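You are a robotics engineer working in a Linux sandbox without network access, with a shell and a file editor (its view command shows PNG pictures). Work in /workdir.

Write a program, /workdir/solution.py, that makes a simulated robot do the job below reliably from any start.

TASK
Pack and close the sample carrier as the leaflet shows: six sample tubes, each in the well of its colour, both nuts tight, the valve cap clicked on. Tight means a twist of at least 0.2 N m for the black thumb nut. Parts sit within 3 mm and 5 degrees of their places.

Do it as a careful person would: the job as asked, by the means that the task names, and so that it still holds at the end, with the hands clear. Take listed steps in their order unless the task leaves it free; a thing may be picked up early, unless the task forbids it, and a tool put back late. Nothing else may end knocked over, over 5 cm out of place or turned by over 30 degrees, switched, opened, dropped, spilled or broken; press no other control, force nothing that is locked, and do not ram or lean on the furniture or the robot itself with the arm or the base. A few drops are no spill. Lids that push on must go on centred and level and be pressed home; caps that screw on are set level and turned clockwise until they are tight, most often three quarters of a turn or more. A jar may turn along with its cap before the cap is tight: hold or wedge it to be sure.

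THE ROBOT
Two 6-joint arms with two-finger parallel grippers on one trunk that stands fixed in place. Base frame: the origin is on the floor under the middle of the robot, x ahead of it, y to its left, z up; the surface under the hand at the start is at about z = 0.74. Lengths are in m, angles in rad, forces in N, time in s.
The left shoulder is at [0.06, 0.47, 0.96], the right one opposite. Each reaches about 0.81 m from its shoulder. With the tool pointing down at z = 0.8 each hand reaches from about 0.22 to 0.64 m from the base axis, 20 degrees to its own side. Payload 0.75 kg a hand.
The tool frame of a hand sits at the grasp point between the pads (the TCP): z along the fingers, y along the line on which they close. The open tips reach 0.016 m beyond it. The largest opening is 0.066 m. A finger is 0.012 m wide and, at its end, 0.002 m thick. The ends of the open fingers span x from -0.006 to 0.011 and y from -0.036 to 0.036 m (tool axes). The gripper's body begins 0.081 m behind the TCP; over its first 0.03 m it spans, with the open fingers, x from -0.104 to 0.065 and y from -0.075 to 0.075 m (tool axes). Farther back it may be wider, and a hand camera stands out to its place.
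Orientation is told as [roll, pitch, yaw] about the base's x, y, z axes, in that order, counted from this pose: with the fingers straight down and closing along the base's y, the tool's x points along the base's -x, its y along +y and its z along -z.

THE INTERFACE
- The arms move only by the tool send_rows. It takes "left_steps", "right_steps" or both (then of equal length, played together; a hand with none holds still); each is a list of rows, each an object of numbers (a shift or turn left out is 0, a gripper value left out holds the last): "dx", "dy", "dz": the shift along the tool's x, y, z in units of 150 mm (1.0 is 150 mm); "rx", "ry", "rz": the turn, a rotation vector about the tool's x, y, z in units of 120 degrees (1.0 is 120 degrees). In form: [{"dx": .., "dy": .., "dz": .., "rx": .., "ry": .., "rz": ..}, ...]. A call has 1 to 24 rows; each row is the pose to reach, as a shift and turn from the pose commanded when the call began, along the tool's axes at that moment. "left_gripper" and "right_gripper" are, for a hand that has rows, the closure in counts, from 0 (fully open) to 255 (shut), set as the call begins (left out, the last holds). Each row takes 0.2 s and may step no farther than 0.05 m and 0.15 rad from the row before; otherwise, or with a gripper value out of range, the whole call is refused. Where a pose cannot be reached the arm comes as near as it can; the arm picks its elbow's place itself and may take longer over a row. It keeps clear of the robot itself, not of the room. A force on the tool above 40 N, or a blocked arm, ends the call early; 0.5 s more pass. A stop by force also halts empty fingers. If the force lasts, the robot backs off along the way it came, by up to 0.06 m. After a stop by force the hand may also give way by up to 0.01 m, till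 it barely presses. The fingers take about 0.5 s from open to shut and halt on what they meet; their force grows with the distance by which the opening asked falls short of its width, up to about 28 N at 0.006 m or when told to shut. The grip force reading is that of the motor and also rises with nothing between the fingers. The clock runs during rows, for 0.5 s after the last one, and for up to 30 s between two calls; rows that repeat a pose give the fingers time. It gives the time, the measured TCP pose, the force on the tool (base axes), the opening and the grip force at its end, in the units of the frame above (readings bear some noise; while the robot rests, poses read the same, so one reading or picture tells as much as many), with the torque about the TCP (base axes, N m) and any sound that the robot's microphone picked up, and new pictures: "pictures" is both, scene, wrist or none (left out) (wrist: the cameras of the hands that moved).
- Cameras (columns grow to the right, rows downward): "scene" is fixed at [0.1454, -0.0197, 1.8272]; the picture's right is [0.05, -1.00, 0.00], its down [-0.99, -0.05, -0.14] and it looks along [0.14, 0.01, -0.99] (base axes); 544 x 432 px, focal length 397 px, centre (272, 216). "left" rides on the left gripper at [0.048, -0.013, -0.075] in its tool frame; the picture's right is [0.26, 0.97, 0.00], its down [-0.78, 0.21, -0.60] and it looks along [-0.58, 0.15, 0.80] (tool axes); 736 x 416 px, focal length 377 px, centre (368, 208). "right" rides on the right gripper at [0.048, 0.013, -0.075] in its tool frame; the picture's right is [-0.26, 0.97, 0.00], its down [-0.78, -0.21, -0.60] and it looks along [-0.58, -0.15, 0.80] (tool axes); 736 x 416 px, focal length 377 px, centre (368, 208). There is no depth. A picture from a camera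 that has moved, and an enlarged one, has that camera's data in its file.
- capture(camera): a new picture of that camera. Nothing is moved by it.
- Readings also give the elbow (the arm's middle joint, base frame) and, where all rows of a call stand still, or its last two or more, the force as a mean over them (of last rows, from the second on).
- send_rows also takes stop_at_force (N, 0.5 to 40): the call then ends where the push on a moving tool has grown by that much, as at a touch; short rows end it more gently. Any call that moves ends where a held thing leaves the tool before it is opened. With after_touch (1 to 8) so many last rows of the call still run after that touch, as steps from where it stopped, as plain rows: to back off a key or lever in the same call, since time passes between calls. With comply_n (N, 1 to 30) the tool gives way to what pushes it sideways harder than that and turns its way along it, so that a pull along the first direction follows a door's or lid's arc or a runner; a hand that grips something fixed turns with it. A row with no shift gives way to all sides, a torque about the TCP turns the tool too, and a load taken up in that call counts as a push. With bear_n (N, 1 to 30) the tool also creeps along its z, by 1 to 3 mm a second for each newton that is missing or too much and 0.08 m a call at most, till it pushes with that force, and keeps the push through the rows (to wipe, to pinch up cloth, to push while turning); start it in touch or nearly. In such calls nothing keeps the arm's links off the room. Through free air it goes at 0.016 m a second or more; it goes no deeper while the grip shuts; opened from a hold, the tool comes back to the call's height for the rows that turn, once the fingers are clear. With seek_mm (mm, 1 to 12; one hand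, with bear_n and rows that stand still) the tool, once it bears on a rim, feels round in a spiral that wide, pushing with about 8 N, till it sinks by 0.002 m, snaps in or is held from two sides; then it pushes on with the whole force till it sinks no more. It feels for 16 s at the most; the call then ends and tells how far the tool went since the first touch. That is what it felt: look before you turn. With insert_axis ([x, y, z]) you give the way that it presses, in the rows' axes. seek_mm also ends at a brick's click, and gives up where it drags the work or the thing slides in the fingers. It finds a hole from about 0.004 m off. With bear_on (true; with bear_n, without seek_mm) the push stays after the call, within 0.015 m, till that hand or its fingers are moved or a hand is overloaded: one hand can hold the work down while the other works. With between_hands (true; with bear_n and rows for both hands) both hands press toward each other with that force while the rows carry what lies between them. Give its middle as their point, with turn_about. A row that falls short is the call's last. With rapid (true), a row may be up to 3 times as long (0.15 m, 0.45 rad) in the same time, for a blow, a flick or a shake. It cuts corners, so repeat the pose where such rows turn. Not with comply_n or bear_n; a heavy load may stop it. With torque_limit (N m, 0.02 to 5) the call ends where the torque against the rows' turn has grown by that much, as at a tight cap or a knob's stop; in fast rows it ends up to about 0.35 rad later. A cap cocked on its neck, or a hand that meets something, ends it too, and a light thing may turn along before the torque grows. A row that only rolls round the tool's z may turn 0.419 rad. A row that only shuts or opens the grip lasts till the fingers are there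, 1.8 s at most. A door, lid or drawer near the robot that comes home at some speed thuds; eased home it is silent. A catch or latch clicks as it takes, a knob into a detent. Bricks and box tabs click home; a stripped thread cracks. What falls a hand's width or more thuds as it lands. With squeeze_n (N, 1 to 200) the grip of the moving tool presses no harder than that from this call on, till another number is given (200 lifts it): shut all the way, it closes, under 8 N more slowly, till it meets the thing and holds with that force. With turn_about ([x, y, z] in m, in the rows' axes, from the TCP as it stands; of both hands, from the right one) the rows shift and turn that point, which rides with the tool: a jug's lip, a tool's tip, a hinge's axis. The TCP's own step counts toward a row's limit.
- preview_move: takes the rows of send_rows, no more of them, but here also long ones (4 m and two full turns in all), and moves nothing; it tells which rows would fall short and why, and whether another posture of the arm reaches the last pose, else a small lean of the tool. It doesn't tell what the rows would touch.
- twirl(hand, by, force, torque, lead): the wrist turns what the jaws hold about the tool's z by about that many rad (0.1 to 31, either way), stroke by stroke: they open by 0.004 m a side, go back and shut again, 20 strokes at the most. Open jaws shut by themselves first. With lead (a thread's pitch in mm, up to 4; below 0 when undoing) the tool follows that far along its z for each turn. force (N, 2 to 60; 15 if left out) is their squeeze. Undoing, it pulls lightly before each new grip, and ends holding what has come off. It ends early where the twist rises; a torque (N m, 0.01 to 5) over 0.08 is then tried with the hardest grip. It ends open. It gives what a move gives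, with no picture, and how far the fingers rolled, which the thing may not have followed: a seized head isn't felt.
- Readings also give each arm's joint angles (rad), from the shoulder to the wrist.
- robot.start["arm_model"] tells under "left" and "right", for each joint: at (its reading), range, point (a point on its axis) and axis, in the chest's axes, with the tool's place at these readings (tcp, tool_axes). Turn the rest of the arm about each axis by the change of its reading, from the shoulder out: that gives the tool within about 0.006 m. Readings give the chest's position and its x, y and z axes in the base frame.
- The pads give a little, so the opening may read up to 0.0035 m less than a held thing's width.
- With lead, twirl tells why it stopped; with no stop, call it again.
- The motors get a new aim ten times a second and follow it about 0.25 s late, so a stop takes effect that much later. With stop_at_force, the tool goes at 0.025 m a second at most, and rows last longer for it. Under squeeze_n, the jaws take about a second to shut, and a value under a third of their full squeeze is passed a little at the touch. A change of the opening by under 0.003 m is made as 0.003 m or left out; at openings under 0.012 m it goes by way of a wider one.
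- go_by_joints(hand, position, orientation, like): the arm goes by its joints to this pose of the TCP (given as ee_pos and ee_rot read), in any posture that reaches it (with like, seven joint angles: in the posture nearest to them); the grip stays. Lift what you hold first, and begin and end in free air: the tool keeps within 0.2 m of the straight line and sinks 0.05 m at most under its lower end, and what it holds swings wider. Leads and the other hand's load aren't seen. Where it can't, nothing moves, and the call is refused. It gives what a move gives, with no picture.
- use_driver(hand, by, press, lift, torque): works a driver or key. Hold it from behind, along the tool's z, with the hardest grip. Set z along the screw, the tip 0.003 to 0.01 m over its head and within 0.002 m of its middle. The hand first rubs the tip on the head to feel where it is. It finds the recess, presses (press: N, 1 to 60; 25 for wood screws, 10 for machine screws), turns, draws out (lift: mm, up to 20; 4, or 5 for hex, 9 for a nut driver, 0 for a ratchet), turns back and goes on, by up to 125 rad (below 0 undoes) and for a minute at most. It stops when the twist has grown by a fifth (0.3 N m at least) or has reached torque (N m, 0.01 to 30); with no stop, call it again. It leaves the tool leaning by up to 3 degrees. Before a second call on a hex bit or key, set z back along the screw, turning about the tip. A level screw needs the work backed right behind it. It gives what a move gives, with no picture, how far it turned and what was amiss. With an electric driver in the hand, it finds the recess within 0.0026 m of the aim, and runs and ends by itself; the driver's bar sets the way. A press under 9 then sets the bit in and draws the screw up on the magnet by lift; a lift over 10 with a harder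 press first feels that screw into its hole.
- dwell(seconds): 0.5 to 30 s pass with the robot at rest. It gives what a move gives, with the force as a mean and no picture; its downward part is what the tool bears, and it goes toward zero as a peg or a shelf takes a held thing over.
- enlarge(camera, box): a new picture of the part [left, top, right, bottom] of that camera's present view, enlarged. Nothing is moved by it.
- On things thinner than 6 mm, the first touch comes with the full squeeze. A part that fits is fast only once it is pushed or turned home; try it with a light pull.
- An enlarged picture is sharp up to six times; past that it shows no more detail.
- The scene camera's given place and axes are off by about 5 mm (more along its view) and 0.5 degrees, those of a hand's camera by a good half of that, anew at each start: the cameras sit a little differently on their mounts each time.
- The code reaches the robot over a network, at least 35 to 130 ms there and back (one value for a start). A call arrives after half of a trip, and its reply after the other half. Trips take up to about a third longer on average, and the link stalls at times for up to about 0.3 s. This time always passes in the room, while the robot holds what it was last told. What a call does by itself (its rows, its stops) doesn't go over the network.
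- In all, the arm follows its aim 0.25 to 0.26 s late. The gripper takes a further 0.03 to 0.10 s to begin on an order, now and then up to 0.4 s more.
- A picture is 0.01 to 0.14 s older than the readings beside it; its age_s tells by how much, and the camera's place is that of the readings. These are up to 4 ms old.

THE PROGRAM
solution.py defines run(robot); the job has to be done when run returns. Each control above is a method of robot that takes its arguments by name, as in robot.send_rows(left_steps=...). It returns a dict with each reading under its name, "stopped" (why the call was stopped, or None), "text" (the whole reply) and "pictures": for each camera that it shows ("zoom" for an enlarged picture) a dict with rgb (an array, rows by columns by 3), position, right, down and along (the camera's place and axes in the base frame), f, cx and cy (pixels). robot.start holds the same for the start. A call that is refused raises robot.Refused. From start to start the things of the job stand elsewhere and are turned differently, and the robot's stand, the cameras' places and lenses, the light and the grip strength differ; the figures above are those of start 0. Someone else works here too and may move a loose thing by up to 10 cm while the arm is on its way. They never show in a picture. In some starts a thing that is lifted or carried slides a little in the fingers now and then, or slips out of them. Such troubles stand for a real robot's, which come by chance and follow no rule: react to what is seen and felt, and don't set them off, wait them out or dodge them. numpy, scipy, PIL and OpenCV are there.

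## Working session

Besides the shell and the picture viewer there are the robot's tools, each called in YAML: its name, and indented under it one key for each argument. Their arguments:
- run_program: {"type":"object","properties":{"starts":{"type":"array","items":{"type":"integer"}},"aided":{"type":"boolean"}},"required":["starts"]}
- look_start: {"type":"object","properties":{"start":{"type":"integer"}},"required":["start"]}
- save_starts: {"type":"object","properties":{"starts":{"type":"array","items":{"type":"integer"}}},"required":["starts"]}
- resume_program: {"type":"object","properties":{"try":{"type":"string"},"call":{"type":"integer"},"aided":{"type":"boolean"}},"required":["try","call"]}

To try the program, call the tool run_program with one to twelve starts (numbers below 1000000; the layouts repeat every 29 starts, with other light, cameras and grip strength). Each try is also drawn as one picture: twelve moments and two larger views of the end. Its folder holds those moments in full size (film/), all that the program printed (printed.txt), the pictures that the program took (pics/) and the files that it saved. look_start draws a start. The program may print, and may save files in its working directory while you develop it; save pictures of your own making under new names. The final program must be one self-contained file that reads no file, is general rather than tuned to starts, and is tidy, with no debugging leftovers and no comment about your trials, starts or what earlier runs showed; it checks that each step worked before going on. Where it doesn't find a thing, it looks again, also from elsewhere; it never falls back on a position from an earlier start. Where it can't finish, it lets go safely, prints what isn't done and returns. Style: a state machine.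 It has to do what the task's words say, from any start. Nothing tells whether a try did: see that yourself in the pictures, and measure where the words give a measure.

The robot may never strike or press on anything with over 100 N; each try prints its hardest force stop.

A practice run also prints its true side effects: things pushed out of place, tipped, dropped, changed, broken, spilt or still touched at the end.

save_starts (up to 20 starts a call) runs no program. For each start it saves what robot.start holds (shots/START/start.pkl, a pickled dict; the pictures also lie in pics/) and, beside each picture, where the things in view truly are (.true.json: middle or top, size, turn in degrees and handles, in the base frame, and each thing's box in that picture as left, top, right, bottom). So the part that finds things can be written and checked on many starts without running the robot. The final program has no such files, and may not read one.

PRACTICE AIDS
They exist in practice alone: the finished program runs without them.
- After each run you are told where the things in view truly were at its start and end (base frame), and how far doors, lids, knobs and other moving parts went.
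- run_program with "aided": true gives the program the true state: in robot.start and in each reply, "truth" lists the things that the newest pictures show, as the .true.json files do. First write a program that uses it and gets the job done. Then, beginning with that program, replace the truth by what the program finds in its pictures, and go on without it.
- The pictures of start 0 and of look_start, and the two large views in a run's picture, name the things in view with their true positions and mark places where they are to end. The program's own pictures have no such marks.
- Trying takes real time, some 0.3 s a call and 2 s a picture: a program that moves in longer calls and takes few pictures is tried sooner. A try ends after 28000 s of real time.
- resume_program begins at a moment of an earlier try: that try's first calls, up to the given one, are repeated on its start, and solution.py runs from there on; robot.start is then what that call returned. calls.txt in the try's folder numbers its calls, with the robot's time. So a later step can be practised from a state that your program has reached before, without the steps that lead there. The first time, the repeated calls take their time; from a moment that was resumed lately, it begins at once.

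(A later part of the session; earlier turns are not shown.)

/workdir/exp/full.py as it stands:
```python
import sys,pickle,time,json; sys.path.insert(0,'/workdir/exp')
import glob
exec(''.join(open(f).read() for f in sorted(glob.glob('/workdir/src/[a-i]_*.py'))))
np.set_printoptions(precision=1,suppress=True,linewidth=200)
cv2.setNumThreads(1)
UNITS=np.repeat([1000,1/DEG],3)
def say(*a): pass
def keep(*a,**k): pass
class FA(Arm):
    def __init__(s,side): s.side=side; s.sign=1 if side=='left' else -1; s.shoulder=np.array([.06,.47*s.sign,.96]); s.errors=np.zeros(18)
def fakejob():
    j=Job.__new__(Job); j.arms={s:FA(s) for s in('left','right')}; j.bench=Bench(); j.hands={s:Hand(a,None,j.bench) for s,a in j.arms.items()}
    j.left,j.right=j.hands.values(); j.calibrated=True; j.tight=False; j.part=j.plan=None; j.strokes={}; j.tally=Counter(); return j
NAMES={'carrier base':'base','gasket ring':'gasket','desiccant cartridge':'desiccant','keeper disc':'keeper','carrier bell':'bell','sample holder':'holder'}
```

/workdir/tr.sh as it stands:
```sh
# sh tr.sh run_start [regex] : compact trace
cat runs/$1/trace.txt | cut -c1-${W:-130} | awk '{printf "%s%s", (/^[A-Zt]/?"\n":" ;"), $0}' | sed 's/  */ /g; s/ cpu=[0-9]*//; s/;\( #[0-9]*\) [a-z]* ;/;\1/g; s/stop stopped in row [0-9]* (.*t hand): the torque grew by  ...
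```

run_program:
  starts: [174,175,179,180,181,183,186,188,189,193,194,200]

```text
start 174: the program ran to its end; ended at 1507 s after 771 calls; force stops 0; side effects: none; picture: runs/031_start174/film.png
truly, at the start (base frame, m): carrier base middle [0.45, 0.095, 0.759], turned -89.0 degrees; gasket ring middle [0.308, 0.365, 0.753], turned -83.0 degrees; desiccant cartridge middle [0.57, -0.062, 0.782], turned 62.0 degrees; keeper disc middle [0.29, -0.192, 0.75], turned 50.0 degrees; carrier bell middle [0.505, 0.36, 0.801], turned -104.0 degrees; red sample tube middle [0.64, -0.261, 0.771], turned 172.0 degrees; yellow sample tube middle [0.452, -0.057, 0.771], turned -57.0 degrees; green sample tube middle [0.588, -0.016, 0.771], turned 6.0 degrees; blue sample tube middle [0.323, -0.033, 0.771], turned 40.0 degrees; white sample tube middle [0.589, -0.176, 0.771], turned -116.0 degrees; orange sample tube middle [0.337, 0.066, 0.771], turned -87.0 degrees; black thumb nut middle [0.268, 0.039, 0.747], turned 22.0 degrees; black thumb nut middle [0.569, 0.103, 0.747], turned 38.0 degrees; valve cap middle [0.306, 0.132, 0.748], turned 32.0 degrees; gasket rest middle [0.308, 0.365, 0.745], turned -83.0 degrees; purple sample tube middle [0.459, -0.231, 0.775], turned -61.0 degrees
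truly, at the end (base frame, m): carrier base middle [0.446, 0.095, 0.759], turned -87.0 degrees; gasket ring middle [0.446, 0.095, 0.758], turned -117.0 degrees; desiccant cartridge middle [0.446, 0.094, 0.799], turned 134.0 degrees; keeper disc middle [0.446, 0.094, 0.828], turned 81.0 degrees; carrier bell middle [0.447, 0.094, 0.822], turned -87.0 degrees; red sample tube middle [0.465, 0.066, 0.788], turned -116.0 degrees; yellow sample tube middle [0.482, 0.096, 0.788], turned -66.0 degrees; green sample tube middle [0.462, 0.126, 0.788], turned -63.0 degrees; white sample tube middle [0.411, 0.093, 0.788], turned -116.0 degrees; orange sample tube middle [0.43, 0.064, 0.788], turned -74.0 degrees; black thumb nut middle [0.451, 0.0, 0.776], turned -84.0 degrees; valve cap middle [0.447, 0.094, 0.879], turned 41.0 degrees; gasket rest middle [0.305, 0.364, 0.745], turned -85.0 degrees
t=1507 The carrier is packed and closed.

start 175: the program ran to its end; ended at 1524 s after 753 calls; force stops 0; side effects: none; picture: runs/031_start175/film.png
truly, at the start (base frame, m): carrier base middle [0.45, 0.09, 0.759], turned -90.0 degrees; gasket ring middle [0.32, 0.331, 0.753], turned -91.0 degrees; keeper disc middle [0.352, -0.314, 0.75], turned -60.0 degrees; carrier bell middle [0.499, 0.374, 0.801], turned -108.0 degrees; red sample tube middle [0.372, -0.204, 0.771], turned -45.0 degrees; yellow sample tube middle [0.592, 0.086, 0.771], turned 78.0 degrees; green sample tube middle [0.58, 0.004, 0.771], turned 167.0 degrees; blue sample tube middle [0.578, -0.057, 0.771], turned -19.0 degrees; white sample tube middle [0.652, -0.137, 0.771], turned -172.0 degrees; orange sample tube middle [0.59, -0.195, 0.771], turned 143.0 degrees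; black thumb nut middle [0.304, 0.092, 0.747], turned -165.0 degrees; black thumb nut middle [0.312, 0.455, 0.747], turned -119.0 degrees; valve cap middle [0.233, 0.134, 0.748], turned -162.0 degrees; gasket rest middle [0.32, 0.331, 0.745], turned -91.0 degrees; purple sample tube middle [0.459, -0.231, 0.775], turned -61.0 degrees; sample holder middle [0.485, -0.165, 0.749], turned -90.0 degrees
truly, at the end (base frame, m): carrier base middle [0.448, 0.089, 0.759], turned -90.0 degrees; gasket ring middle [0.447, 0.089, 0.758], turned -97.0 degrees; desiccant cartridge middle [0.448, 0.09, 0.799], turned -93.0 degrees; keeper disc middle [0.447, 0.09, 0.828], turned -4.0 degrees; carrier bell middle [0.448, 0.089, 0.822], turned -90.0 degrees; red sample tube middle [0.465, 0.059, 0.788], turned 15.0 degrees; yellow sample tube middle [0.482, 0.089, 0.788], turned 52.0 degrees; white sample tube middle [0.413, 0.09, 0.788], turned 87.0 degrees; orange sample tube middle [0.43, 0.059, 0.788], turned -167.0 degrees; black thumb nut middle [0.447, -0.006, 0.776], turned 46.0 degrees; black thumb nut middle [0.448, 0.184, 0.776], turned 66.0 degrees; valve cap middle [0.448, 0.089, 0.879], turned -42.0 degrees; gasket rest middle [0.317, 0.334, 0.745], turned -94.0 degrees; purple sample tube middle [0.459, -0.231, 0.775], turned -61.0 degrees
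t=1524 The carrier is packed and closed.

start 179: the program ran to its end; ended at 2441 s after 1960 calls; force stops 0; side effects: sc blue on the floor; sc red broken; sc yellow broken; picture: runs/031_start179/film.png
truly, at the start (base frame, m): carrier base middle [0.605, 0.187, 0.759], turned -102.0 degrees; gasket ring middle [0.405, 0.483, 0.753], turned -81.0 degrees; desiccant cartridge middle [0.688, -0.089, 0.782], turned 117.0 degrees; keeper disc middle [0.396, 0.045, 0.75], turned -28.0 degrees; carrier bell middle [0.611, 0.513, 0.801], turned -83.0 degrees; red sample tube middle [0.65, -0.23, 0.771], turned 9.0 degrees; yellow sample tube middle [0.431, -0.187, 0.771], turned -142.0 degrees; green sample tube middle [0.702, -0.198, 0.771], turned -61.0 degrees; blue sample tube middle [0.584, -0.209, 0.771], turned -161.0 degrees; white sample tube middle [0.403, -0.096, 0.771], turned -135.0 degrees; orange sample tube middle [0.349, -0.057, 0.771], turned 45.0 degrees; black thumb nut middle [0.47, 0.324, 0.747], turned -93.0 degrees; black thumb nut middle [0.371, 0.375, 0.747], turned 145.0 degrees; valve cap middle [0.475, 0.182, 0.748], turned 139.0 degrees; gasket rest middle [0.405, 0.483, 0.745], turned -81.0 degrees; sample holder middle [0.585, -0.065, 0.749], turned -90.0 degrees
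truly, at the end (base frame, m): carrier base middle [0.605, 0.187, 0.759], turned -102.0 degrees; gasket ring middle [0.605, 0.186, 0.758], turned -46.0 degrees; desiccant cartridge middle [0.688, -0.089, 0.782], turned 117.0 degrees; keeper disc middle [0.396, 0.045, 0.75], turned -28.0 degrees; carrier bell middle [0.611, 0.513, 0.801], turned -83.0 degrees; yellow sample tube middle [-9.4, 0.5, -59.969], turned -111.0 degrees; white sample tube middle [0.571, 0.194, 0.788], turned -116.0 degrees; orange sample tube middle [0.582, 0.161, 0.788], turned 75.0 degrees; black thumb nut middle [0.47, 0.324, 0.747], turned -93.0 degrees; black thumb nut middle [0.371, 0.375, 0.747], turned 145.0 degrees; valve cap middle [0.475, 0.182, 0.748], turned 139.0 degrees; gasket rest middle [0.403, 0.482, 0.745], turned -83.0 degrees
t=313 Setback in PICK: the yellow tube is not where it was seen
t=486 Setback in PICK: the green tube is not where it was seen
t=686 Setback in PICK: the blue tube is not where it was seen
t=858 Setback in PICK: the red tube is not where it was seen
t=997 Setback in CHECK: the red tube is not at its place
t=1135 Setback in CHECK: the red tube is not at its place
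t=1271 Setback in CHECK: the yellow tube is not at its place
t=1405 Setback in CHECK: the yellow tube is not at its place
t=1538 Setback in CHECK: the green tube is not at its place
t=1674 Setback in CHECK: the green tube is not at its place
t=1809 Setback in CHECK: the blue tube is not at its place
t=1943 Setback in CHECK: the blue tube is not at its place
t=2069 Setback in CHOOSE: the red tube was not found
t=2193 Setback in CHOOSE: the red tube was not found
t=2317 Setback in CHOOSE: the red tube was not found
t=2441 Setback in CHOOSE: the red tube was not found
t=2441 Giving up: too many setbacks
t=2441 Not done: the red tube is not packed, the yellow tube is not packed, the green tube is not packed, the blue tube is not packed, the desiccant is not packed, the keeper is not packed, the bell is not packed, the first nut is not packed, the second nut is not packed, the valve cap is not packed, the nuts are not tight

start 180: the program ran to its end; ended at 693 s after 492 calls; force stops 0; side effects: none; picture: runs/031_start180/film.png
truly, at the start (base frame, m): carrier base middle [0.407, 0.098, 0.759], turned 159.0 degrees; gasket ring middle [0.237, 0.374, 0.753], turned -86.0 degrees; desiccant cartridge middle [0.197, 0.169, 0.782], turned -12.0 degrees; keeper disc middle [0.29, -0.075, 0.75], turned -90.0 degrees; carrier bell middle [0.444, 0.484, 0.801], turned -94.0 degrees; red sample tube middle [0.197, -0.174, 0.771], turned -40.0 degrees; yellow sample tube middle [0.277, -0.193, 0.771], turned -96.0 degrees; green sample tube middle [0.19, -0.032, 0.771], turned 121.0 degrees; blue sample tube middle [0.52, -0.109, 0.771], turned -92.0 degrees; white sample tube middle [0.578, -0.236, 0.771], turned 44.0 degrees; orange sample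 tube middle [0.528, -0.044, 0.771], turned 131.0 degrees; black thumb nut middle [0.41, 0.289, 0.747], turned 107.0 degrees; black thumb nut middle [0.497, 0.264, 0.747], turned -92.0 degrees; valve cap middle [0.207, 0.096, 0.748], turned 135.0 degrees; sample carrier leaflet middle [0.68, 0.07, 0.873], turned -86.0 degrees; gasket rest middle [0.237, 0.374, 0.745], turned -86.0 degrees
truly, at the end (base frame, m): carrier base middle [0.407, 0.098, 0.759], turned 159.0 degrees; gasket ring middle [0.407, 0.098, 0.758], turned -146.0 degrees; desiccant cartridge middle [0.197, 0.169, 0.782], turned -12.0 degrees; keeper disc middle [0.29, -0.075, 0.75], turned -90.0 degrees; carrier bell middle [0.444, 0.484, 0.801], turned -94.0 degrees; red sample tube middle [0.197, -0.174, 0.771], turned -40.0 degrees; yellow sample tube middle [0.277, -0.193, 0.771], turned -96.0 degrees; green sample tube middle [0.429, 0.07, 0.788], turned -108.0 degrees; blue sample tube middle [0.441, 0.103, 0.788], turned -86.0 degrees; white sample tube middle [0.578, -0.236, 0.771], turned 44.0 degrees; orange sample tube middle [0.385, 0.125, 0.788], turned -149.0 degrees; black thumb nut middle [0.41, 0.289, 0.747], turned 107.0 degrees; black thumb nut middle [0.497, 0.264, 0.747], turned -92.0 degrees; valve cap middle [0.207, 0.096, 0.748], turned 135.0 degrees; gasket rest middle [0.236, 0.373, 0.745], turned -86.0 degrees; purple sample tube middle [0.409, -0.181, 0.775], turned -61.0 degrees
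t=348 Setback in SHIFT: the red tube is not where it was seen
t=399 Setback in SHIFT: the red tube is not where it was seen
t=558 Setback in SHIFT: the red tube is not where it was seen
t=687 Setback in SHIFT: the red tube is not where it was seen
t=687 Giving up: too many setbacks
t=693 Not done: the red tube is not packed, the yellow tube is not packed, the white tube is not packed, the desiccant is not packed, the keeper is not packed, the bell is not packed, the first nut is not packed, the second nut is not packed, the valve cap is not packed, the nuts are not tight

start 181: the program ran to its end; ended at 1654 s after 818 calls; force stops 0; side effects: none; picture: runs/031_start181/film.png
truly, at the start (base frame, m): carrier base middle [0.455, 0.162, 0.759], turned -91.0 degrees; gasket ring middle [0.304, 0.369, 0.753], turned -72.0 degrees; desiccant cartridge middle [0.314, 0.045, 0.782], turned 43.0 degrees; keeper disc middle [0.329, -0.078, 0.75], turned 10.0 degrees; carrier bell middle [0.502, 0.465, 0.801], turned -72.0 degrees; red sample tube middle [0.267, 0.141, 0.771], turned 61.0 degrees; yellow sample tube middle [0.568, -0.262, 0.771], turned 41.0 degrees; green sample tube middle [0.581, -0.105, 0.771], turned 173.0 degrees; blue sample tube middle [0.553, 0.012, 0.771], turned 2.0 degrees; white sample tube middle [0.323, -0.169, 0.771], turned -4.0 degrees; orange sample tube middle [0.586, 0.146, 0.771], turned 177.0 degrees; black thumb nut middle [0.586, 0.209, 0.747], turned 39.0 degrees; black thumb nut middle [0.319, 0.181, 0.747], turned 170.0 degrees; valve cap middle [0.248, 0.205, 0.748], turned 6.0 degrees; purple sample tube middle [0.459, -0.181, 0.775], turned -61.0 degrees; gasket rest middle [0.304, 0.369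, 0.745], turned -72.0 degrees
truly, at the end (base frame, m): carrier base middle [0.453, 0.164, 0.759], turned -89.0 degrees; gasket ring middle [0.453, 0.165, 0.758], turned -76.0 degrees; desiccant cartridge middle [0.453, 0.164, 0.799], turned 74.0 degrees; keeper disc middle [0.453, 0.164, 0.829], turned 39.0 degrees; carrier bell middle [0.453, 0.164, 0.821], turned -90.0 degrees; green sample tube middle [0.47, 0.195, 0.788], turned -106.0 degrees; blue sample tube middle [0.435, 0.195, 0.788], turned -28.0 degrees; white sample tube middle [0.418, 0.164, 0.788], turned -34.0 degrees; orange sample tube middle [0.436, 0.134, 0.788], turned 170.0 degrees; black thumb nut middle [0.454, 0.069, 0.776], turned 12.0 degrees; black thumb nut middle [0.452, 0.259, 0.776], turned 180.0 degrees; valve cap middle [0.453, 0.164, 0.879], turned 5.0 degrees; gasket rest middle [0.303, 0.37, 0.745], turned -73.0 degrees; purple sample tube middle [0.459, -0.181, 0.775], turned -61.0 degrees
t=1654 The carrier is packed and closed.

start 183: the program ran to its end; ended at 1316 s after 1002 calls; force stops 0; side effects: none; picture: runs/031_start183/film.png
truly, at the start (base frame, m): carrier base middle [0.588, 0.157, 0.759], turned -90.0 degrees; gasket ring middle [0.438, 0.472, 0.753], turned -101.0 degrees; desiccant cartridge middle [0.63, -0.013, 0.782], turned 140.0 degrees; keeper disc middle [0.335, -0.064, 0.75], turned -82.0 degrees; carrier bell middle [0.654, 0.555, 0.801], turned 47.0 degrees; red sample tube middle [0.445, -0.156, 0.771], turned -110.0 degrees; yellow sample tube middle [0.41, 0.066, 0.771], turned -89.0 degrees; green sample tube middle [0.573, -0.217, 0.771], turned 114.0 degrees; blue sample tube middle [0.298, 0.118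, 0.771], turned 158.0 degrees; white sample tube middle [0.35, 0.104, 0.771], turned -163.0 degrees; orange sample tube middle [0.441, 0.12, 0.771], turned -170.0 degrees; black thumb nut middle [0.469, 0.355, 0.747], turned -101.0 degrees; black thumb nut middle [0.317, 0.245, 0.747], turned -101.0 degrees; valve cap middle [0.53, 0.33, 0.748], turned 85.0 degrees; purple sample tube middle [0.509, -0.131, 0.775], turned -61.0 degrees; gasket rest middle [0.438, 0.472, 0.745], turned -101.0 degrees
truly, at the end (base frame, m): carrier base middle [0.588, 0.157, 0.759], turned -89.0 degrees; gasket ring middle [0.588, 0.157, 0.758], turned -84.0 degrees; desiccant cartridge middle [0.585, 0.155, 0.804], turned -160.0 degrees; keeper disc middle [0.335, -0.064, 0.75], turned -82.0 degrees; carrier bell middle [0.654, 0.555, 0.801], turned 47.0 degrees; red sample tube middle [0.606, 0.127, 0.788], turned -70.0 degrees; yellow sample tube middle [0.623, 0.158, 0.788], turned -99.0 degrees; green sample tube middle [0.605, 0.187, 0.788], turned -165.0 degrees; blue sample tube middle [0.57, 0.187, 0.788], turned 179.0 degrees; white sample tube middle [0.553, 0.156, 0.788], turned -143.0 degrees; orange sample tube middle [0.571, 0.126, 0.788], turned -160.0 degrees; black thumb nut middle [0.469, 0.355, 0.747], turned -101.0 degrees; black thumb nut middle [0.317, 0.245, 0.747], turned -101.0 degrees; valve cap middle [0.53, 0.33, 0.748], turned 85.0 degrees; gasket rest middle [0.437, 0.47, 0.745], turned -101.0 degrees
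t=549 Setback in CHECK: the desiccant is not at its place
t=686 Setback in CHECK: the desiccant is not at its place
t=820 Setback in CHECK: the desiccant is not at its place
t=946 Setback in CHOOSE: the desiccant was not found
t=1070 Setback in CHOOSE: the desiccant was not found
t=1193 Setback in CHOOSE: the desiccant was not found
t=1316 Setback in CHOOSE: the desiccant was not found
t=1316 Giving up: too many setbacks
t=1316 Not done: the desiccant is not packed, the keeper is not packed, the bell is not packed, the first nut is not packed, the second nut is not packed, the valve cap is not packed, the nuts are not tight

start 186: the program ran to its end; ended at 1724 s after 888 calls; force stops 0; side effects: none; picture: runs/031_start186/film.png
truly, at the start (base frame, m): carrier base middle [0.509, 0.16, 0.759], turned 98.0 degrees; gasket ring middle [0.378, 0.443, 0.753], turned -91.0 degrees; desiccant cartridge middle [0.412, -0.004, 0.782], turned -97.0 degrees; keeper disc middle [0.38, -0.1, 0.75], turned -90.0 degrees; carrier bell middle [0.525, 0.437, 0.801], turned 92.0 degrees; red sample tube middle [0.293, 0.022, 0.771], turned 114.0 degrees; yellow sample tube middle [0.459, -0.139, 0.771], turned -173.0 degrees; green sample tube middle [0.625, 0.011, 0.771], turned -96.0 degrees; blue sample tube middle [0.672, -0.156, 0.771], turned -145.0 degrees; white sample tube middle [0.352, -0.197, 0.771], turned 44.0 degrees; orange sample tube middle [0.413, -0.227, 0.771], turned -7.0 degrees; black thumb nut middle [0.363, 0.112, 0.747], turned -141.0 degrees; black thumb nut middle [0.635, 0.235, 0.747], turned -12.0 degrees; purple sample tube middle [0.509, -0.181, 0.775], turned -61.0 degrees; sample holder middle [0.535, -0.115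, 0.749], turned -90.0 degrees; gasket rest middle [0.378, 0.443, 0.745], turned -91.0 degrees
truly, at the end (base frame, m): carrier base middle [0.506, 0.157, 0.759], turned 104.0 degrees; gasket ring middle [0.506, 0.157, 0.758], turned -108.0 degrees; desiccant cartridge middle [0.507, 0.157, 0.799], turned -67.0 degrees; keeper disc middle [0.507, 0.157, 0.828], turned -35.0 degrees; carrier bell middle [0.507, 0.157, 0.821], turned 103.0 degrees; red sample tube middle [0.482, 0.183, 0.788], turned 149.0 degrees; yellow sample tube middle [0.472, 0.149, 0.788], turned -176.0 degrees; blue sample tube middle [0.53, 0.132, 0.788], turned -130.0 degrees; white sample tube middle [0.54, 0.165, 0.788], turned 51.0 degrees; orange sample tube middle [0.516, 0.191, 0.788], turned 58.0 degrees; black thumb nut middle [0.484, 0.249, 0.776], turned -93.0 degrees; black thumb nut middle [0.528, 0.065, 0.776], turned -60.0 degrees; valve cap middle [0.507, 0.156, 0.879], turned -66.0 degrees; gasket rest middle [0.375, 0.443, 0.745], turned -88.0 degrees
t=1593 Setback in PICK: the valve cap is not where it was seen
t=1724 The carrier is packed and closed.

start 188: the simulator could not run this start; take another

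start 189: the program ran to its end; ended at 638 s after 410 calls; force stops 0; side effects: none; picture: runs/031_start189/film.png
truly, at the start (base frame, m): carrier base middle [0.55, 0.14, 0.759], turned -90.0 degrees; gasket ring middle [0.411, 0.418, 0.753], turned -101.0 degrees; desiccant cartridge middle [0.684, 0.062, 0.782], turned -16.0 degrees; keeper disc middle [0.389, -0.209, 0.75], turned -155.0 degrees; carrier bell middle [0.589, 0.453, 0.801], turned -88.0 degrees; red sample tube middle [0.489, -0.068, 0.771], turned -168.0 degrees; yellow sample tube middle [0.365, 0.161, 0.771], turned -126.0 degrees; green sample tube middle [0.677, 0.141, 0.771], turned 17.0 degrees; blue sample tube middle [0.42, -0.047, 0.771], turned -3.0 degrees; white sample tube middle [0.494, -0.128, 0.771], turned 44.0 degrees; orange sample tube middle [0.558, -0.254, 0.771], turned 33.0 degrees; black thumb nut middle [0.436, 0.076, 0.747], turned -100.0 degrees; black thumb nut middle [0.389, 0.222, 0.747], turned 18.0 degrees; valve cap middle [0.334, -0.089, 0.748], turned -158.0 degrees; gasket rest middle [0.411, 0.418, 0.745], turned -101.0 degrees; purple sample tube middle [0.559, -0.181, 0.775], turned -61.0 degrees
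truly, at the end (base frame, m): carrier base middle [0.55, 0.14, 0.759], turned -90.0 degrees; gasket ring middle [0.551, 0.14, 0.758], turned -156.0 degrees; desiccant cartridge middle [0.684, 0.062, 0.782], turned -16.0 degrees; keeper disc middle [0.389, -0.209, 0.75], turned -155.0 degrees; carrier bell middle [0.589, 0.453, 0.801], turned -88.0 degrees; red sample tube middle [0.567, 0.11, 0.788], turned -128.0 degrees; yellow sample tube middle [0.585, 0.14, 0.788], turned -146.0 degrees; green sample tube middle [0.568, 0.17, 0.788], turned -13.0 degrees; blue sample tube middle [0.533, 0.17, 0.788], turned 17.0 degrees; white sample tube middle [0.515, 0.14, 0.788], turned 154.0 degrees; orange sample tube middle [0.533, 0.11, 0.788], turned 92.0 degrees; black thumb nut middle [0.436, 0.076, 0.747], turned -100.0 degrees; black thumb nut middle [0.389, 0.222, 0.747], turned 18.0 degrees; valve cap middle [0.334, -0.089, 0.748], turned -158.0 degrees; gasket rest middle [0.409, 0.418, 0.745], turned -99.0 degrees
t=503 Setback in CHOOSE: no hand can get at the desiccant
t=554 Setback in CHOOSE: no hand can get at the desiccant
t=596 Setback in CHOOSE: no hand can get at the desiccant
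t=638 Setback in CHOOSE: no hand can get at the desiccant
t=638 Giving up: too many setbacks
t=638 Not done: the desiccant is not packed, the keeper is not packed, the bell is not packed, the first nut is not packed, the second nut is not packed, the valve cap is not packed, the nuts are not tight

start 193: the program ran to its end; ended at 1621 s after 825 calls; force stops 0; side effects: none; picture: runs/031_start193/film.png
truly, at the start (base frame, m): carrier base middle [0.48, 0.093, 0.759], turned -96.0 degrees; gasket ring middle [0.365, 0.343, 0.753], turned -94.0 degrees; desiccant cartridge middle [0.447, -0.21, 0.782], turned -173.0 degrees; keeper disc middle [0.345, -0.204, 0.75], turned -25.0 degrees; carrier bell middle [0.552, 0.379, 0.801], turned -104.0 degrees; red sample tube middle [0.648, -0.081, 0.771], turned 7.0 degrees; yellow sample tube middle [0.667, -0.248, 0.771], turned 41.0 degrees; green sample tube middle [0.4, -0.059, 0.771], turned -3.0 degrees; blue sample tube middle [0.725, -0.164, 0.771], turned -115.0 degrees; white sample tube middle [0.342, -0.047, 0.771], turned -157.0 degrees; orange sample tube middle [0.64, 0.185, 0.771], turned 136.0 degrees; black thumb nut middle [0.45, -0.074, 0.747], turned 90.0 degrees; black thumb nut middle [0.348, 0.181, 0.747], turned 37.0 degrees; valve cap middle [0.595, -0.007, 0.748], turned 31.0 degrees; gasket rest middle [0.365, 0.343, 0.745], turned -94.0 degrees; purple sample tube middle [0.509, -0.231, 0.775], turned -61.0 degrees
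truly, at the end (base frame, m): carrier base middle [0.474, 0.094, 0.759], turned -92.0 degrees; gasket ring middle [0.474, 0.094, 0.758], turned -114.0 degrees; desiccant cartridge middle [0.474, 0.094, 0.799], turned -126.0 degrees; keeper disc middle [0.473, 0.094, 0.828], turned 71.0 degrees; carrier bell middle [0.474, 0.094, 0.822], turned -93.0 degrees; green sample tube middle [0.492, 0.124, 0.788], turned 20.0 degrees; blue sample tube middle [0.457, 0.125, 0.788], turned 109.0 degrees; white sample tube middle [0.439, 0.095, 0.788], turned -133.0 degrees; orange sample tube middle [0.455, 0.065, 0.788], turned 141.0 degrees; black thumb nut middle [0.469, -0.001, 0.776], turned -32.0 degrees; black thumb nut middle [0.478, 0.189, 0.776], turned 96.0 degrees; valve cap middle [0.474, 0.093, 0.879], turned -7.0 degrees; gasket rest middle [0.362, 0.342, 0.745], turned -92.0 degrees; purple sample tube middle [0.509, -0.231, 0.775], turned -61.0 degrees
t=733 Setback in PICK: stopped in row 5 (left hand): the held thing left the tool; the commanded pose is now the measured one
t=1621 The carrier is packed and closed.

start 194: the program ran to its end; ended at 1433 s after 967 calls; force stops 0; side effects: sc blue broken; sc white is still touched; picture: runs/031_start194/film.png
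truly, at the start (base frame, m): carrier base middle [0.568, 0.112, 0.759], turned 179.0 degrees; gasket ring middle [0.418, 0.432, 0.753], turned -107.0 degrees; desiccant cartridge middle [0.351, 0.143, 0.782], turned 178.0 degrees; keeper disc middle [0.43, -0.05, 0.75], turned -90.0 degrees; carrier bell middle [0.605, 0.527, 0.801], turned -103.0 degrees; red sample tube middle [0.691, -0.08, 0.771], turned 36.0 degrees; yellow sample tube middle [0.603, -0.21, 0.771], turned -61.0 degrees; green sample tube middle [0.47, 0.284, 0.771], turned -46.0 degrees; blue sample tube middle [0.391, -0.158, 0.771], turned 25.0 degrees; white sample tube middle [0.459, -0.182, 0.771], turned -34.0 degrees; orange sample tube middle [0.397, 0.075, 0.771], turned 39.0 degrees; black thumb nut middle [0.541, 0.261, 0.747], turned -49.0 degrees; black thumb nut middle [0.405, 0.304, 0.747], turned -31.0 degrees; valve cap middle [0.371, 0.254, 0.748], turned -58.0 degrees; purple sample tube middle [0.559, -0.131, 0.775], turned -61.0 degrees; gasket rest middle [0.418, 0.432, 0.745], turned -107.0 degrees
truly, at the end (base frame, m): carrier base middle [0.568, 0.112, 0.759], turned 179.0 degrees; gasket ring middle [0.568, 0.112, 0.758], turned -85.0 degrees; desiccant cartridge middle [0.351, 0.143, 0.782], turned 178.0 degrees; keeper disc middle [0.43, -0.05, 0.75], turned -90.0 degrees; carrier bell middle [0.605, 0.527, 0.801], turned -103.0 degrees; red sample tube middle [0.691, -0.08, 0.771], turned 36.0 degrees; green sample tube middle [0.599, 0.094, 0.788], turned -86.0 degrees; blue sample tube middle [-9.369, 2.499, -60.0], turned 87.0 degrees; white sample tube middle [0.155, -0.086, 0.06], turned 9.0 degrees; orange sample tube middle [0.538, 0.13, 0.788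], turned 61.0 degrees; black thumb nut middle [0.541, 0.261, 0.747], turned -49.0 degrees; black thumb nut middle [0.405, 0.304, 0.747], turned -31.0 degrees; valve cap middle [0.371, 0.254, 0.748], turned -58.0 degrees; gasket rest middle [0.414, 0.432, 0.745], turned -109.0 degrees
t=367 Setback in PICK: the blue tube is not where it was seen
t=548 Setback in PICK: the white tube is not where it was seen
t=721 Setback in PICK: the white tube is not where it was seen
t=931 Setback in PICK: the yellow tube is not where it was seen
t=1097 Setback in PICK: the white tube is not where it was seen
t=1262 Setback in CHECK: the yellow tube is not at its place
t=1425 Setback in PICK: the white tube is not where it was seen
t=1425 Giving up: too many setbacks
t=1433 Not done: the red tube is not packed, the yellow tube is not packed, the blue tube is not packed, the white tube is not packed, the desiccant is not packed, the keeper is not packed, the bell is not packed, the first nut is not packed, the second nut is not packed, the valve cap is not packed, the nuts are not tight

start 200: the program ran to its end; ended at 936 s after 614 calls; force stops 0; side effects: none; picture: runs/031_start200/film.png
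truly, at the start (base frame, m): carrier base middle [0.551, 0.142, 0.759], turned 108.0 degrees; gasket ring middle [0.425, 0.399, 0.753], turned -98.0 degrees; desiccant cartridge middle [0.626, -0.149, 0.782], turned -38.0 degrees; keeper disc middle [0.383, -0.084, 0.75], turned -90.0 degrees; carrier bell middle [0.639, 0.494, 0.801], turned -179.0 degrees; red sample tube middle [0.483, -0.129, 0.775], turned -123.0 degrees; yellow sample tube middle [0.651, -0.239, 0.771], turned 23.0 degrees; green sample tube middle [0.395, 0.094, 0.771], turned 115.0 degrees; blue sample tube middle [0.303, -0.026, 0.771], turned -118.0 degrees; white sample tube middle [0.626, -0.061, 0.771], turned 5.0 degrees; orange sample tube middle [0.537, -0.257, 0.771], turned -62.0 degrees; black thumb nut middle [0.35, 0.255, 0.747], turned 97.0 degrees; black thumb nut middle [0.351, 0.028, 0.747], turned 62.0 degrees; valve cap middle [0.407, -0.181, 0.748], turned -156.0 degrees; purple sample tube middle [0.477, -0.173, 0.775], turned -69.0 degrees; sample holder middle [0.511, -0.111, 0.749], turned -98.0 degrees
truly, at the end (base frame, m): carrier base middle [0.551, 0.142, 0.759], turned 108.0 degrees; gasket ring middle [0.551, 0.142, 0.758], turned -102.0 degrees; desiccant cartridge middle [0.551, 0.142, 0.799], turned -7.0 degrees; keeper disc middle [0.364, -0.072, 0.75], turned -93.0 degrees; carrier bell middle [0.639, 0.494, 0.801], turned -179.0 degrees; red sample tube middle [0.525, 0.165, 0.788], turned -83.0 degrees; yellow sample tube middle [0.518, 0.13, 0.788], turned 23.0 degrees; green sample tube middle [0.544, 0.107, 0.788], turned 126.0 degrees; blue sample tube middle [0.577, 0.118, 0.788], turned -68.0 degrees; white sample tube middle [0.585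, 0.153, 0.788], turned -55.0 degrees; orange sample tube middle [0.558, 0.176, 0.788], turned 38.0 degrees; black thumb nut middle [0.35, 0.255, 0.747], turned 97.0 degrees; black thumb nut middle [0.351, 0.028, 0.747], turned 62.0 degrees; valve cap middle [0.407, -0.181, 0.748], turned -156.0 degrees; gasket rest middle [0.422, 0.397, 0.745], turned -98.0 degrees
t=678 Setback in SEAT: the base is not where it was seen
t=759 Setback in SEAT: the base is not where it was seen
t=838 Setback in SEAT: the base is not where it was seen
t=917 Setback in SEAT: the base is not where it was seen
t=917 Giving up: too many setbacks
t=936 Not done: the keeper is not packed, the bell is not packed, the first nut is not packed, the second nut is not packed, the valve cap is not packed, the nuts are not tight
```

```bash
cd /workdir; sh tr.sh 031_start179 | sed -n '3,24p' | cut -c1-330 | grep -v 'CHECK\|^SEAT.*tube'; cd exp; python3 show.py 179 "tag=='survey' and i<45 and i in (1+28,31,33,37,39,41) or tag=='hold' and 75<i<84 or tag=='locate' and 80<i<88" 4 8
```

```text
SURVEY t=104 call=58 ; survey {} gasket:409,482 red:652,-231 yellow:433,-187 green:704,-198 blue:587,-210 white:406,-96 orange:352,-57 desiccant:690,-9
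CHOOSE t=141 call=94 ; plan State.PICK ('left', 10) 1.14
PICK gasket t=141 call=94 ; #46 locate [-0.4 -0.7 0.8] 0.94 143 ; #47 locate [-0. 0.2 0.2] 0.90 33 ; gap 7.00 [-1.7 0.8 -1.2 0.1 0.1 -0.1]
SEAT gasket t=164 call=106 ; #49 base right [ 0.2 -0.3 -0.6 0. 0. 0. ] 0.92 536 ; #50 base left [ 0. 0.1 0.3 -0. 0.1 -0. ] 0.97 149 ; #51 #52 hold ; hold [-3.1 1.4 -0. -0.3 -0.3 -0. ] 0.92 0.92 170 ; settle 2 0.63
PRESS_GASKET gasket t=183 call=117 ; #54 gasket [ 0. -0.1 24.8] 9.53 80.91 0.86 113 ; settle 0 0.91 ; pressed 0.07 10.00 [-0.1 2.3 -0.8 0.2 0.3 -0. ] ; #55 gasket [-0.4 -0.5 14.9] 1.17 2.34 0.62 85
CHOOSE gasket t=208 call=131 ; plan State.PICK ('left', 20) 0.57
PICK orange tube t=208 call=131 ; #58 locate [0.5 0.3 0.6] 0.89 116 ; #59 locate [-0.1 0.3 0.3] 0.96 102 ; gap 21.30 [ 0.9 1.4 -0.4 -0.1 -0. -0.3]
CHOOSE orange tube t=243 call=153 ; plan State.PICK ('left', 30) 1.18
PICK white tube t=243 call=153 ; #67 locate [0.1 0.5 1.2] 0.93 114 ; #68 locate [-0.2 0.1 -0.2] 0.95 88 ; gap 21.30 [ 1.3 1.2 0.3 -0.2 -0.3 0.1]
CHOOSE white tube t=272 call=174 ; plan State.SHIFT ('right', 10) 1.73
SHIFT yellow tube t=272 call=174 ; #76 locate [-0.2 0.1 0.5] 0.81 114 ; #77 locate [-0.1 -0.2 0.2] 0.84 114 ; gap 21.60 [ 0.6 -1.7 -0.2 -0.2 -0. -0.1] ; #78 hold [-0.8 1.2 0. 1. 0.8 0. ] 0.78 0.78 87 ; put down [-0.8 -0.1 -2.2] ; heard: crash
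CHOOSE yellow tube t=302 call=194 ; plan State.PICK ('left', 30) 1.03
PICK yellow tube t=302 call=194 ; #81 locate [10.3 0.5 0. ] 0.00 114
Setback in PICK: the yellow tube is not where it was seen
RECOVER yellow tube t=313 call=199
SURVEY yellow tube t=321 call=203 ; survey {'yellow tube': 0.0} red:652,-231 yellow tube:None green:704,-198 blue:587,-210 desiccant:688,-91 keeper:399,44 bell:615, ; survey {'yellow tube': 0.0, 'desiccant': 0.68} red:652,-231 yellow tube:None green:704,-198 blue:587,-210 desiccant:692,-82 keep ; survey {'yellow tube': 0.0, 'des
CHOOSE yellow tube t=438 call=311 ; plan State.SHIFT ('right', 40) 3.36
SHIFT green tube t=438 call=311 ; #134 locate [ 0.9 -0.4 0.1] 0.82 116 ; #135 locate [-0.7 0.1 0.7] 0.83 82 ; settle 0 0.87 ; gap 21.30 [-0.2 0.4 -0.7 0.2 -0.1 0.4] ; #136 hold [-0.2 -0.7 0.1 -0.7 -1. -0. ] 0.79 0.80 83 ; put down [1.7 2.6 0.8] ; heard: thud
8
```

View /workdir/v/a.png

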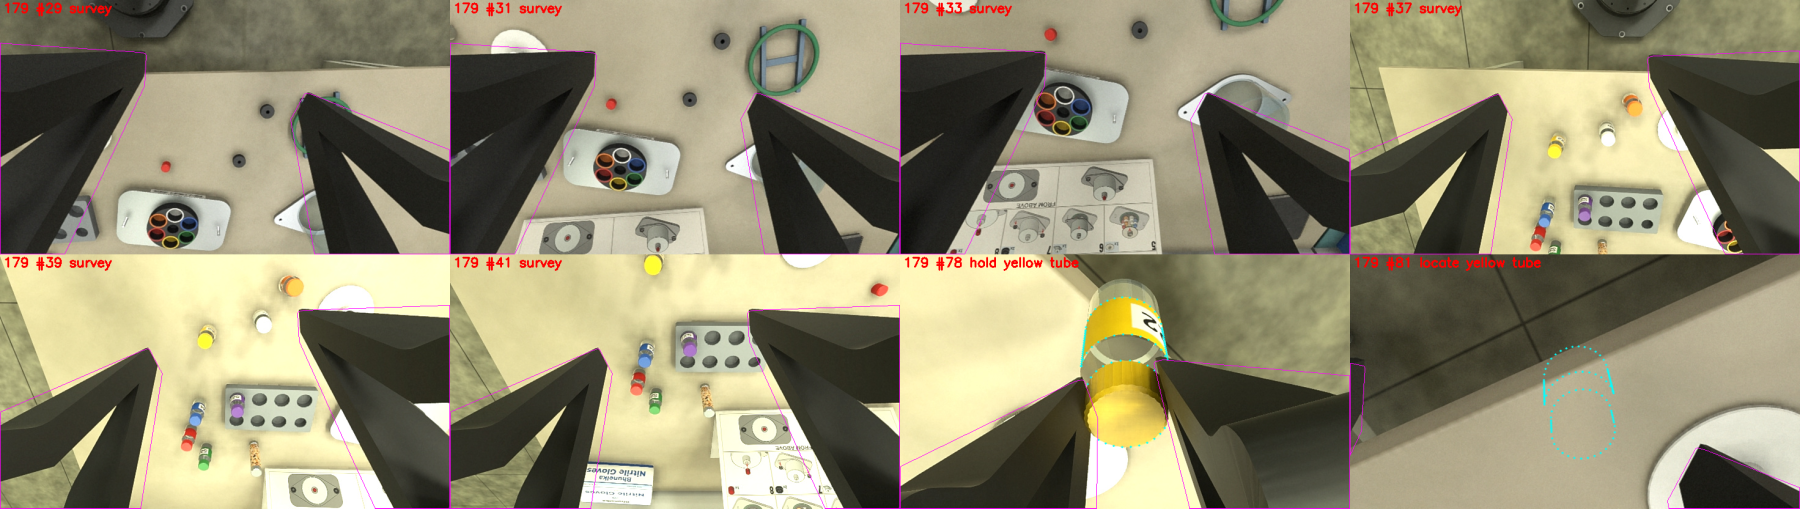

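```bash
cd /workdir; ls; wc -l src/*; cat mk.sh; cat tr.sh; cat ed.py; ls tries 2>/dev/null | tail -5
```

```text
__pycache__
ed.py
exp
lay.py
mk.sh
mont.py
pics
reach.py
runs
sheet.py
shots
solution.py
src
src_c4
start0
tr.sh
truth.json
v
   129 src/a_head.py
   245 src/b_arm.py
   257 src/c_vision.py
   289 src/d_parts.py
   110 src/e_eyes.py
   236 src/f_plan.py
   397 src/g_hand.py
   186 src/h_find.py
   393 src/i_job.py
  2242 total
# sh mk.sh [resume-run]  : development build
cat src/[a-i]_*.py exp/dev2.py > solution.py
[ -n "$1" ] && sed -i "s/^RESUME=None/RESUME='$1'/" solution.py
python3 -m py_compile solution.py
# sh tr.sh run_start [regex] : compact trace
cat runs/$1/trace.txt | cut -c1-${W:-130} | awk '{printf "%s%s", (/^[A-Zt]/?"\n":" ;"), $0}' | sed 's/  */ /g; s/ cpu=[0-9]*//; s/;\( #[0-9]*\) [a-z]* ;/;\1/g; s/stop stopped in row [0-9]* (.*t hand): the torque grew by the amount/TQ/g' | grep -E "${2:-.}"
import re
def sub(f,a,b,n=1):
    f='/workdir/src/'+[x for x in __import__('os').listdir('/workdir/src') if x.startswith(f+'_')][0]
    s=open(f).read(); assert s.count(a)>=1,(f,a); open(f,'w').write(s.replace(a,b,n))
def redef(f,name,new):
    """replace def name (function or method) up to the next def/class/section at same or lower indent"""
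    f='/workdir/src/'+[x for x in __import__('os').listdir('/workdir/src') if x.startswith(f+'_')][0]
    L=open(f).read().split('\n'); i=[k for k,l in enumerate(L) if re.match(r'\s*def '+name+r'\(',l)]; assert len(i)==1,(name,i); i=i[0]
    ind=len(L[i])-len(L[i].lstrip()); j=i+1
    while j<len(L) and (not L[j].strip() or len(L[j])-len(L[j].lstrip())>ind): j+=1
    while not L[j-1].strip(): j-=1
    if not new:
        while j<len(L) and not L[j].strip(): j+=1
    L[i:j]=new.strip('\n').split('\n') if new else []; open(f,'w').write('\n'.join(L))
```

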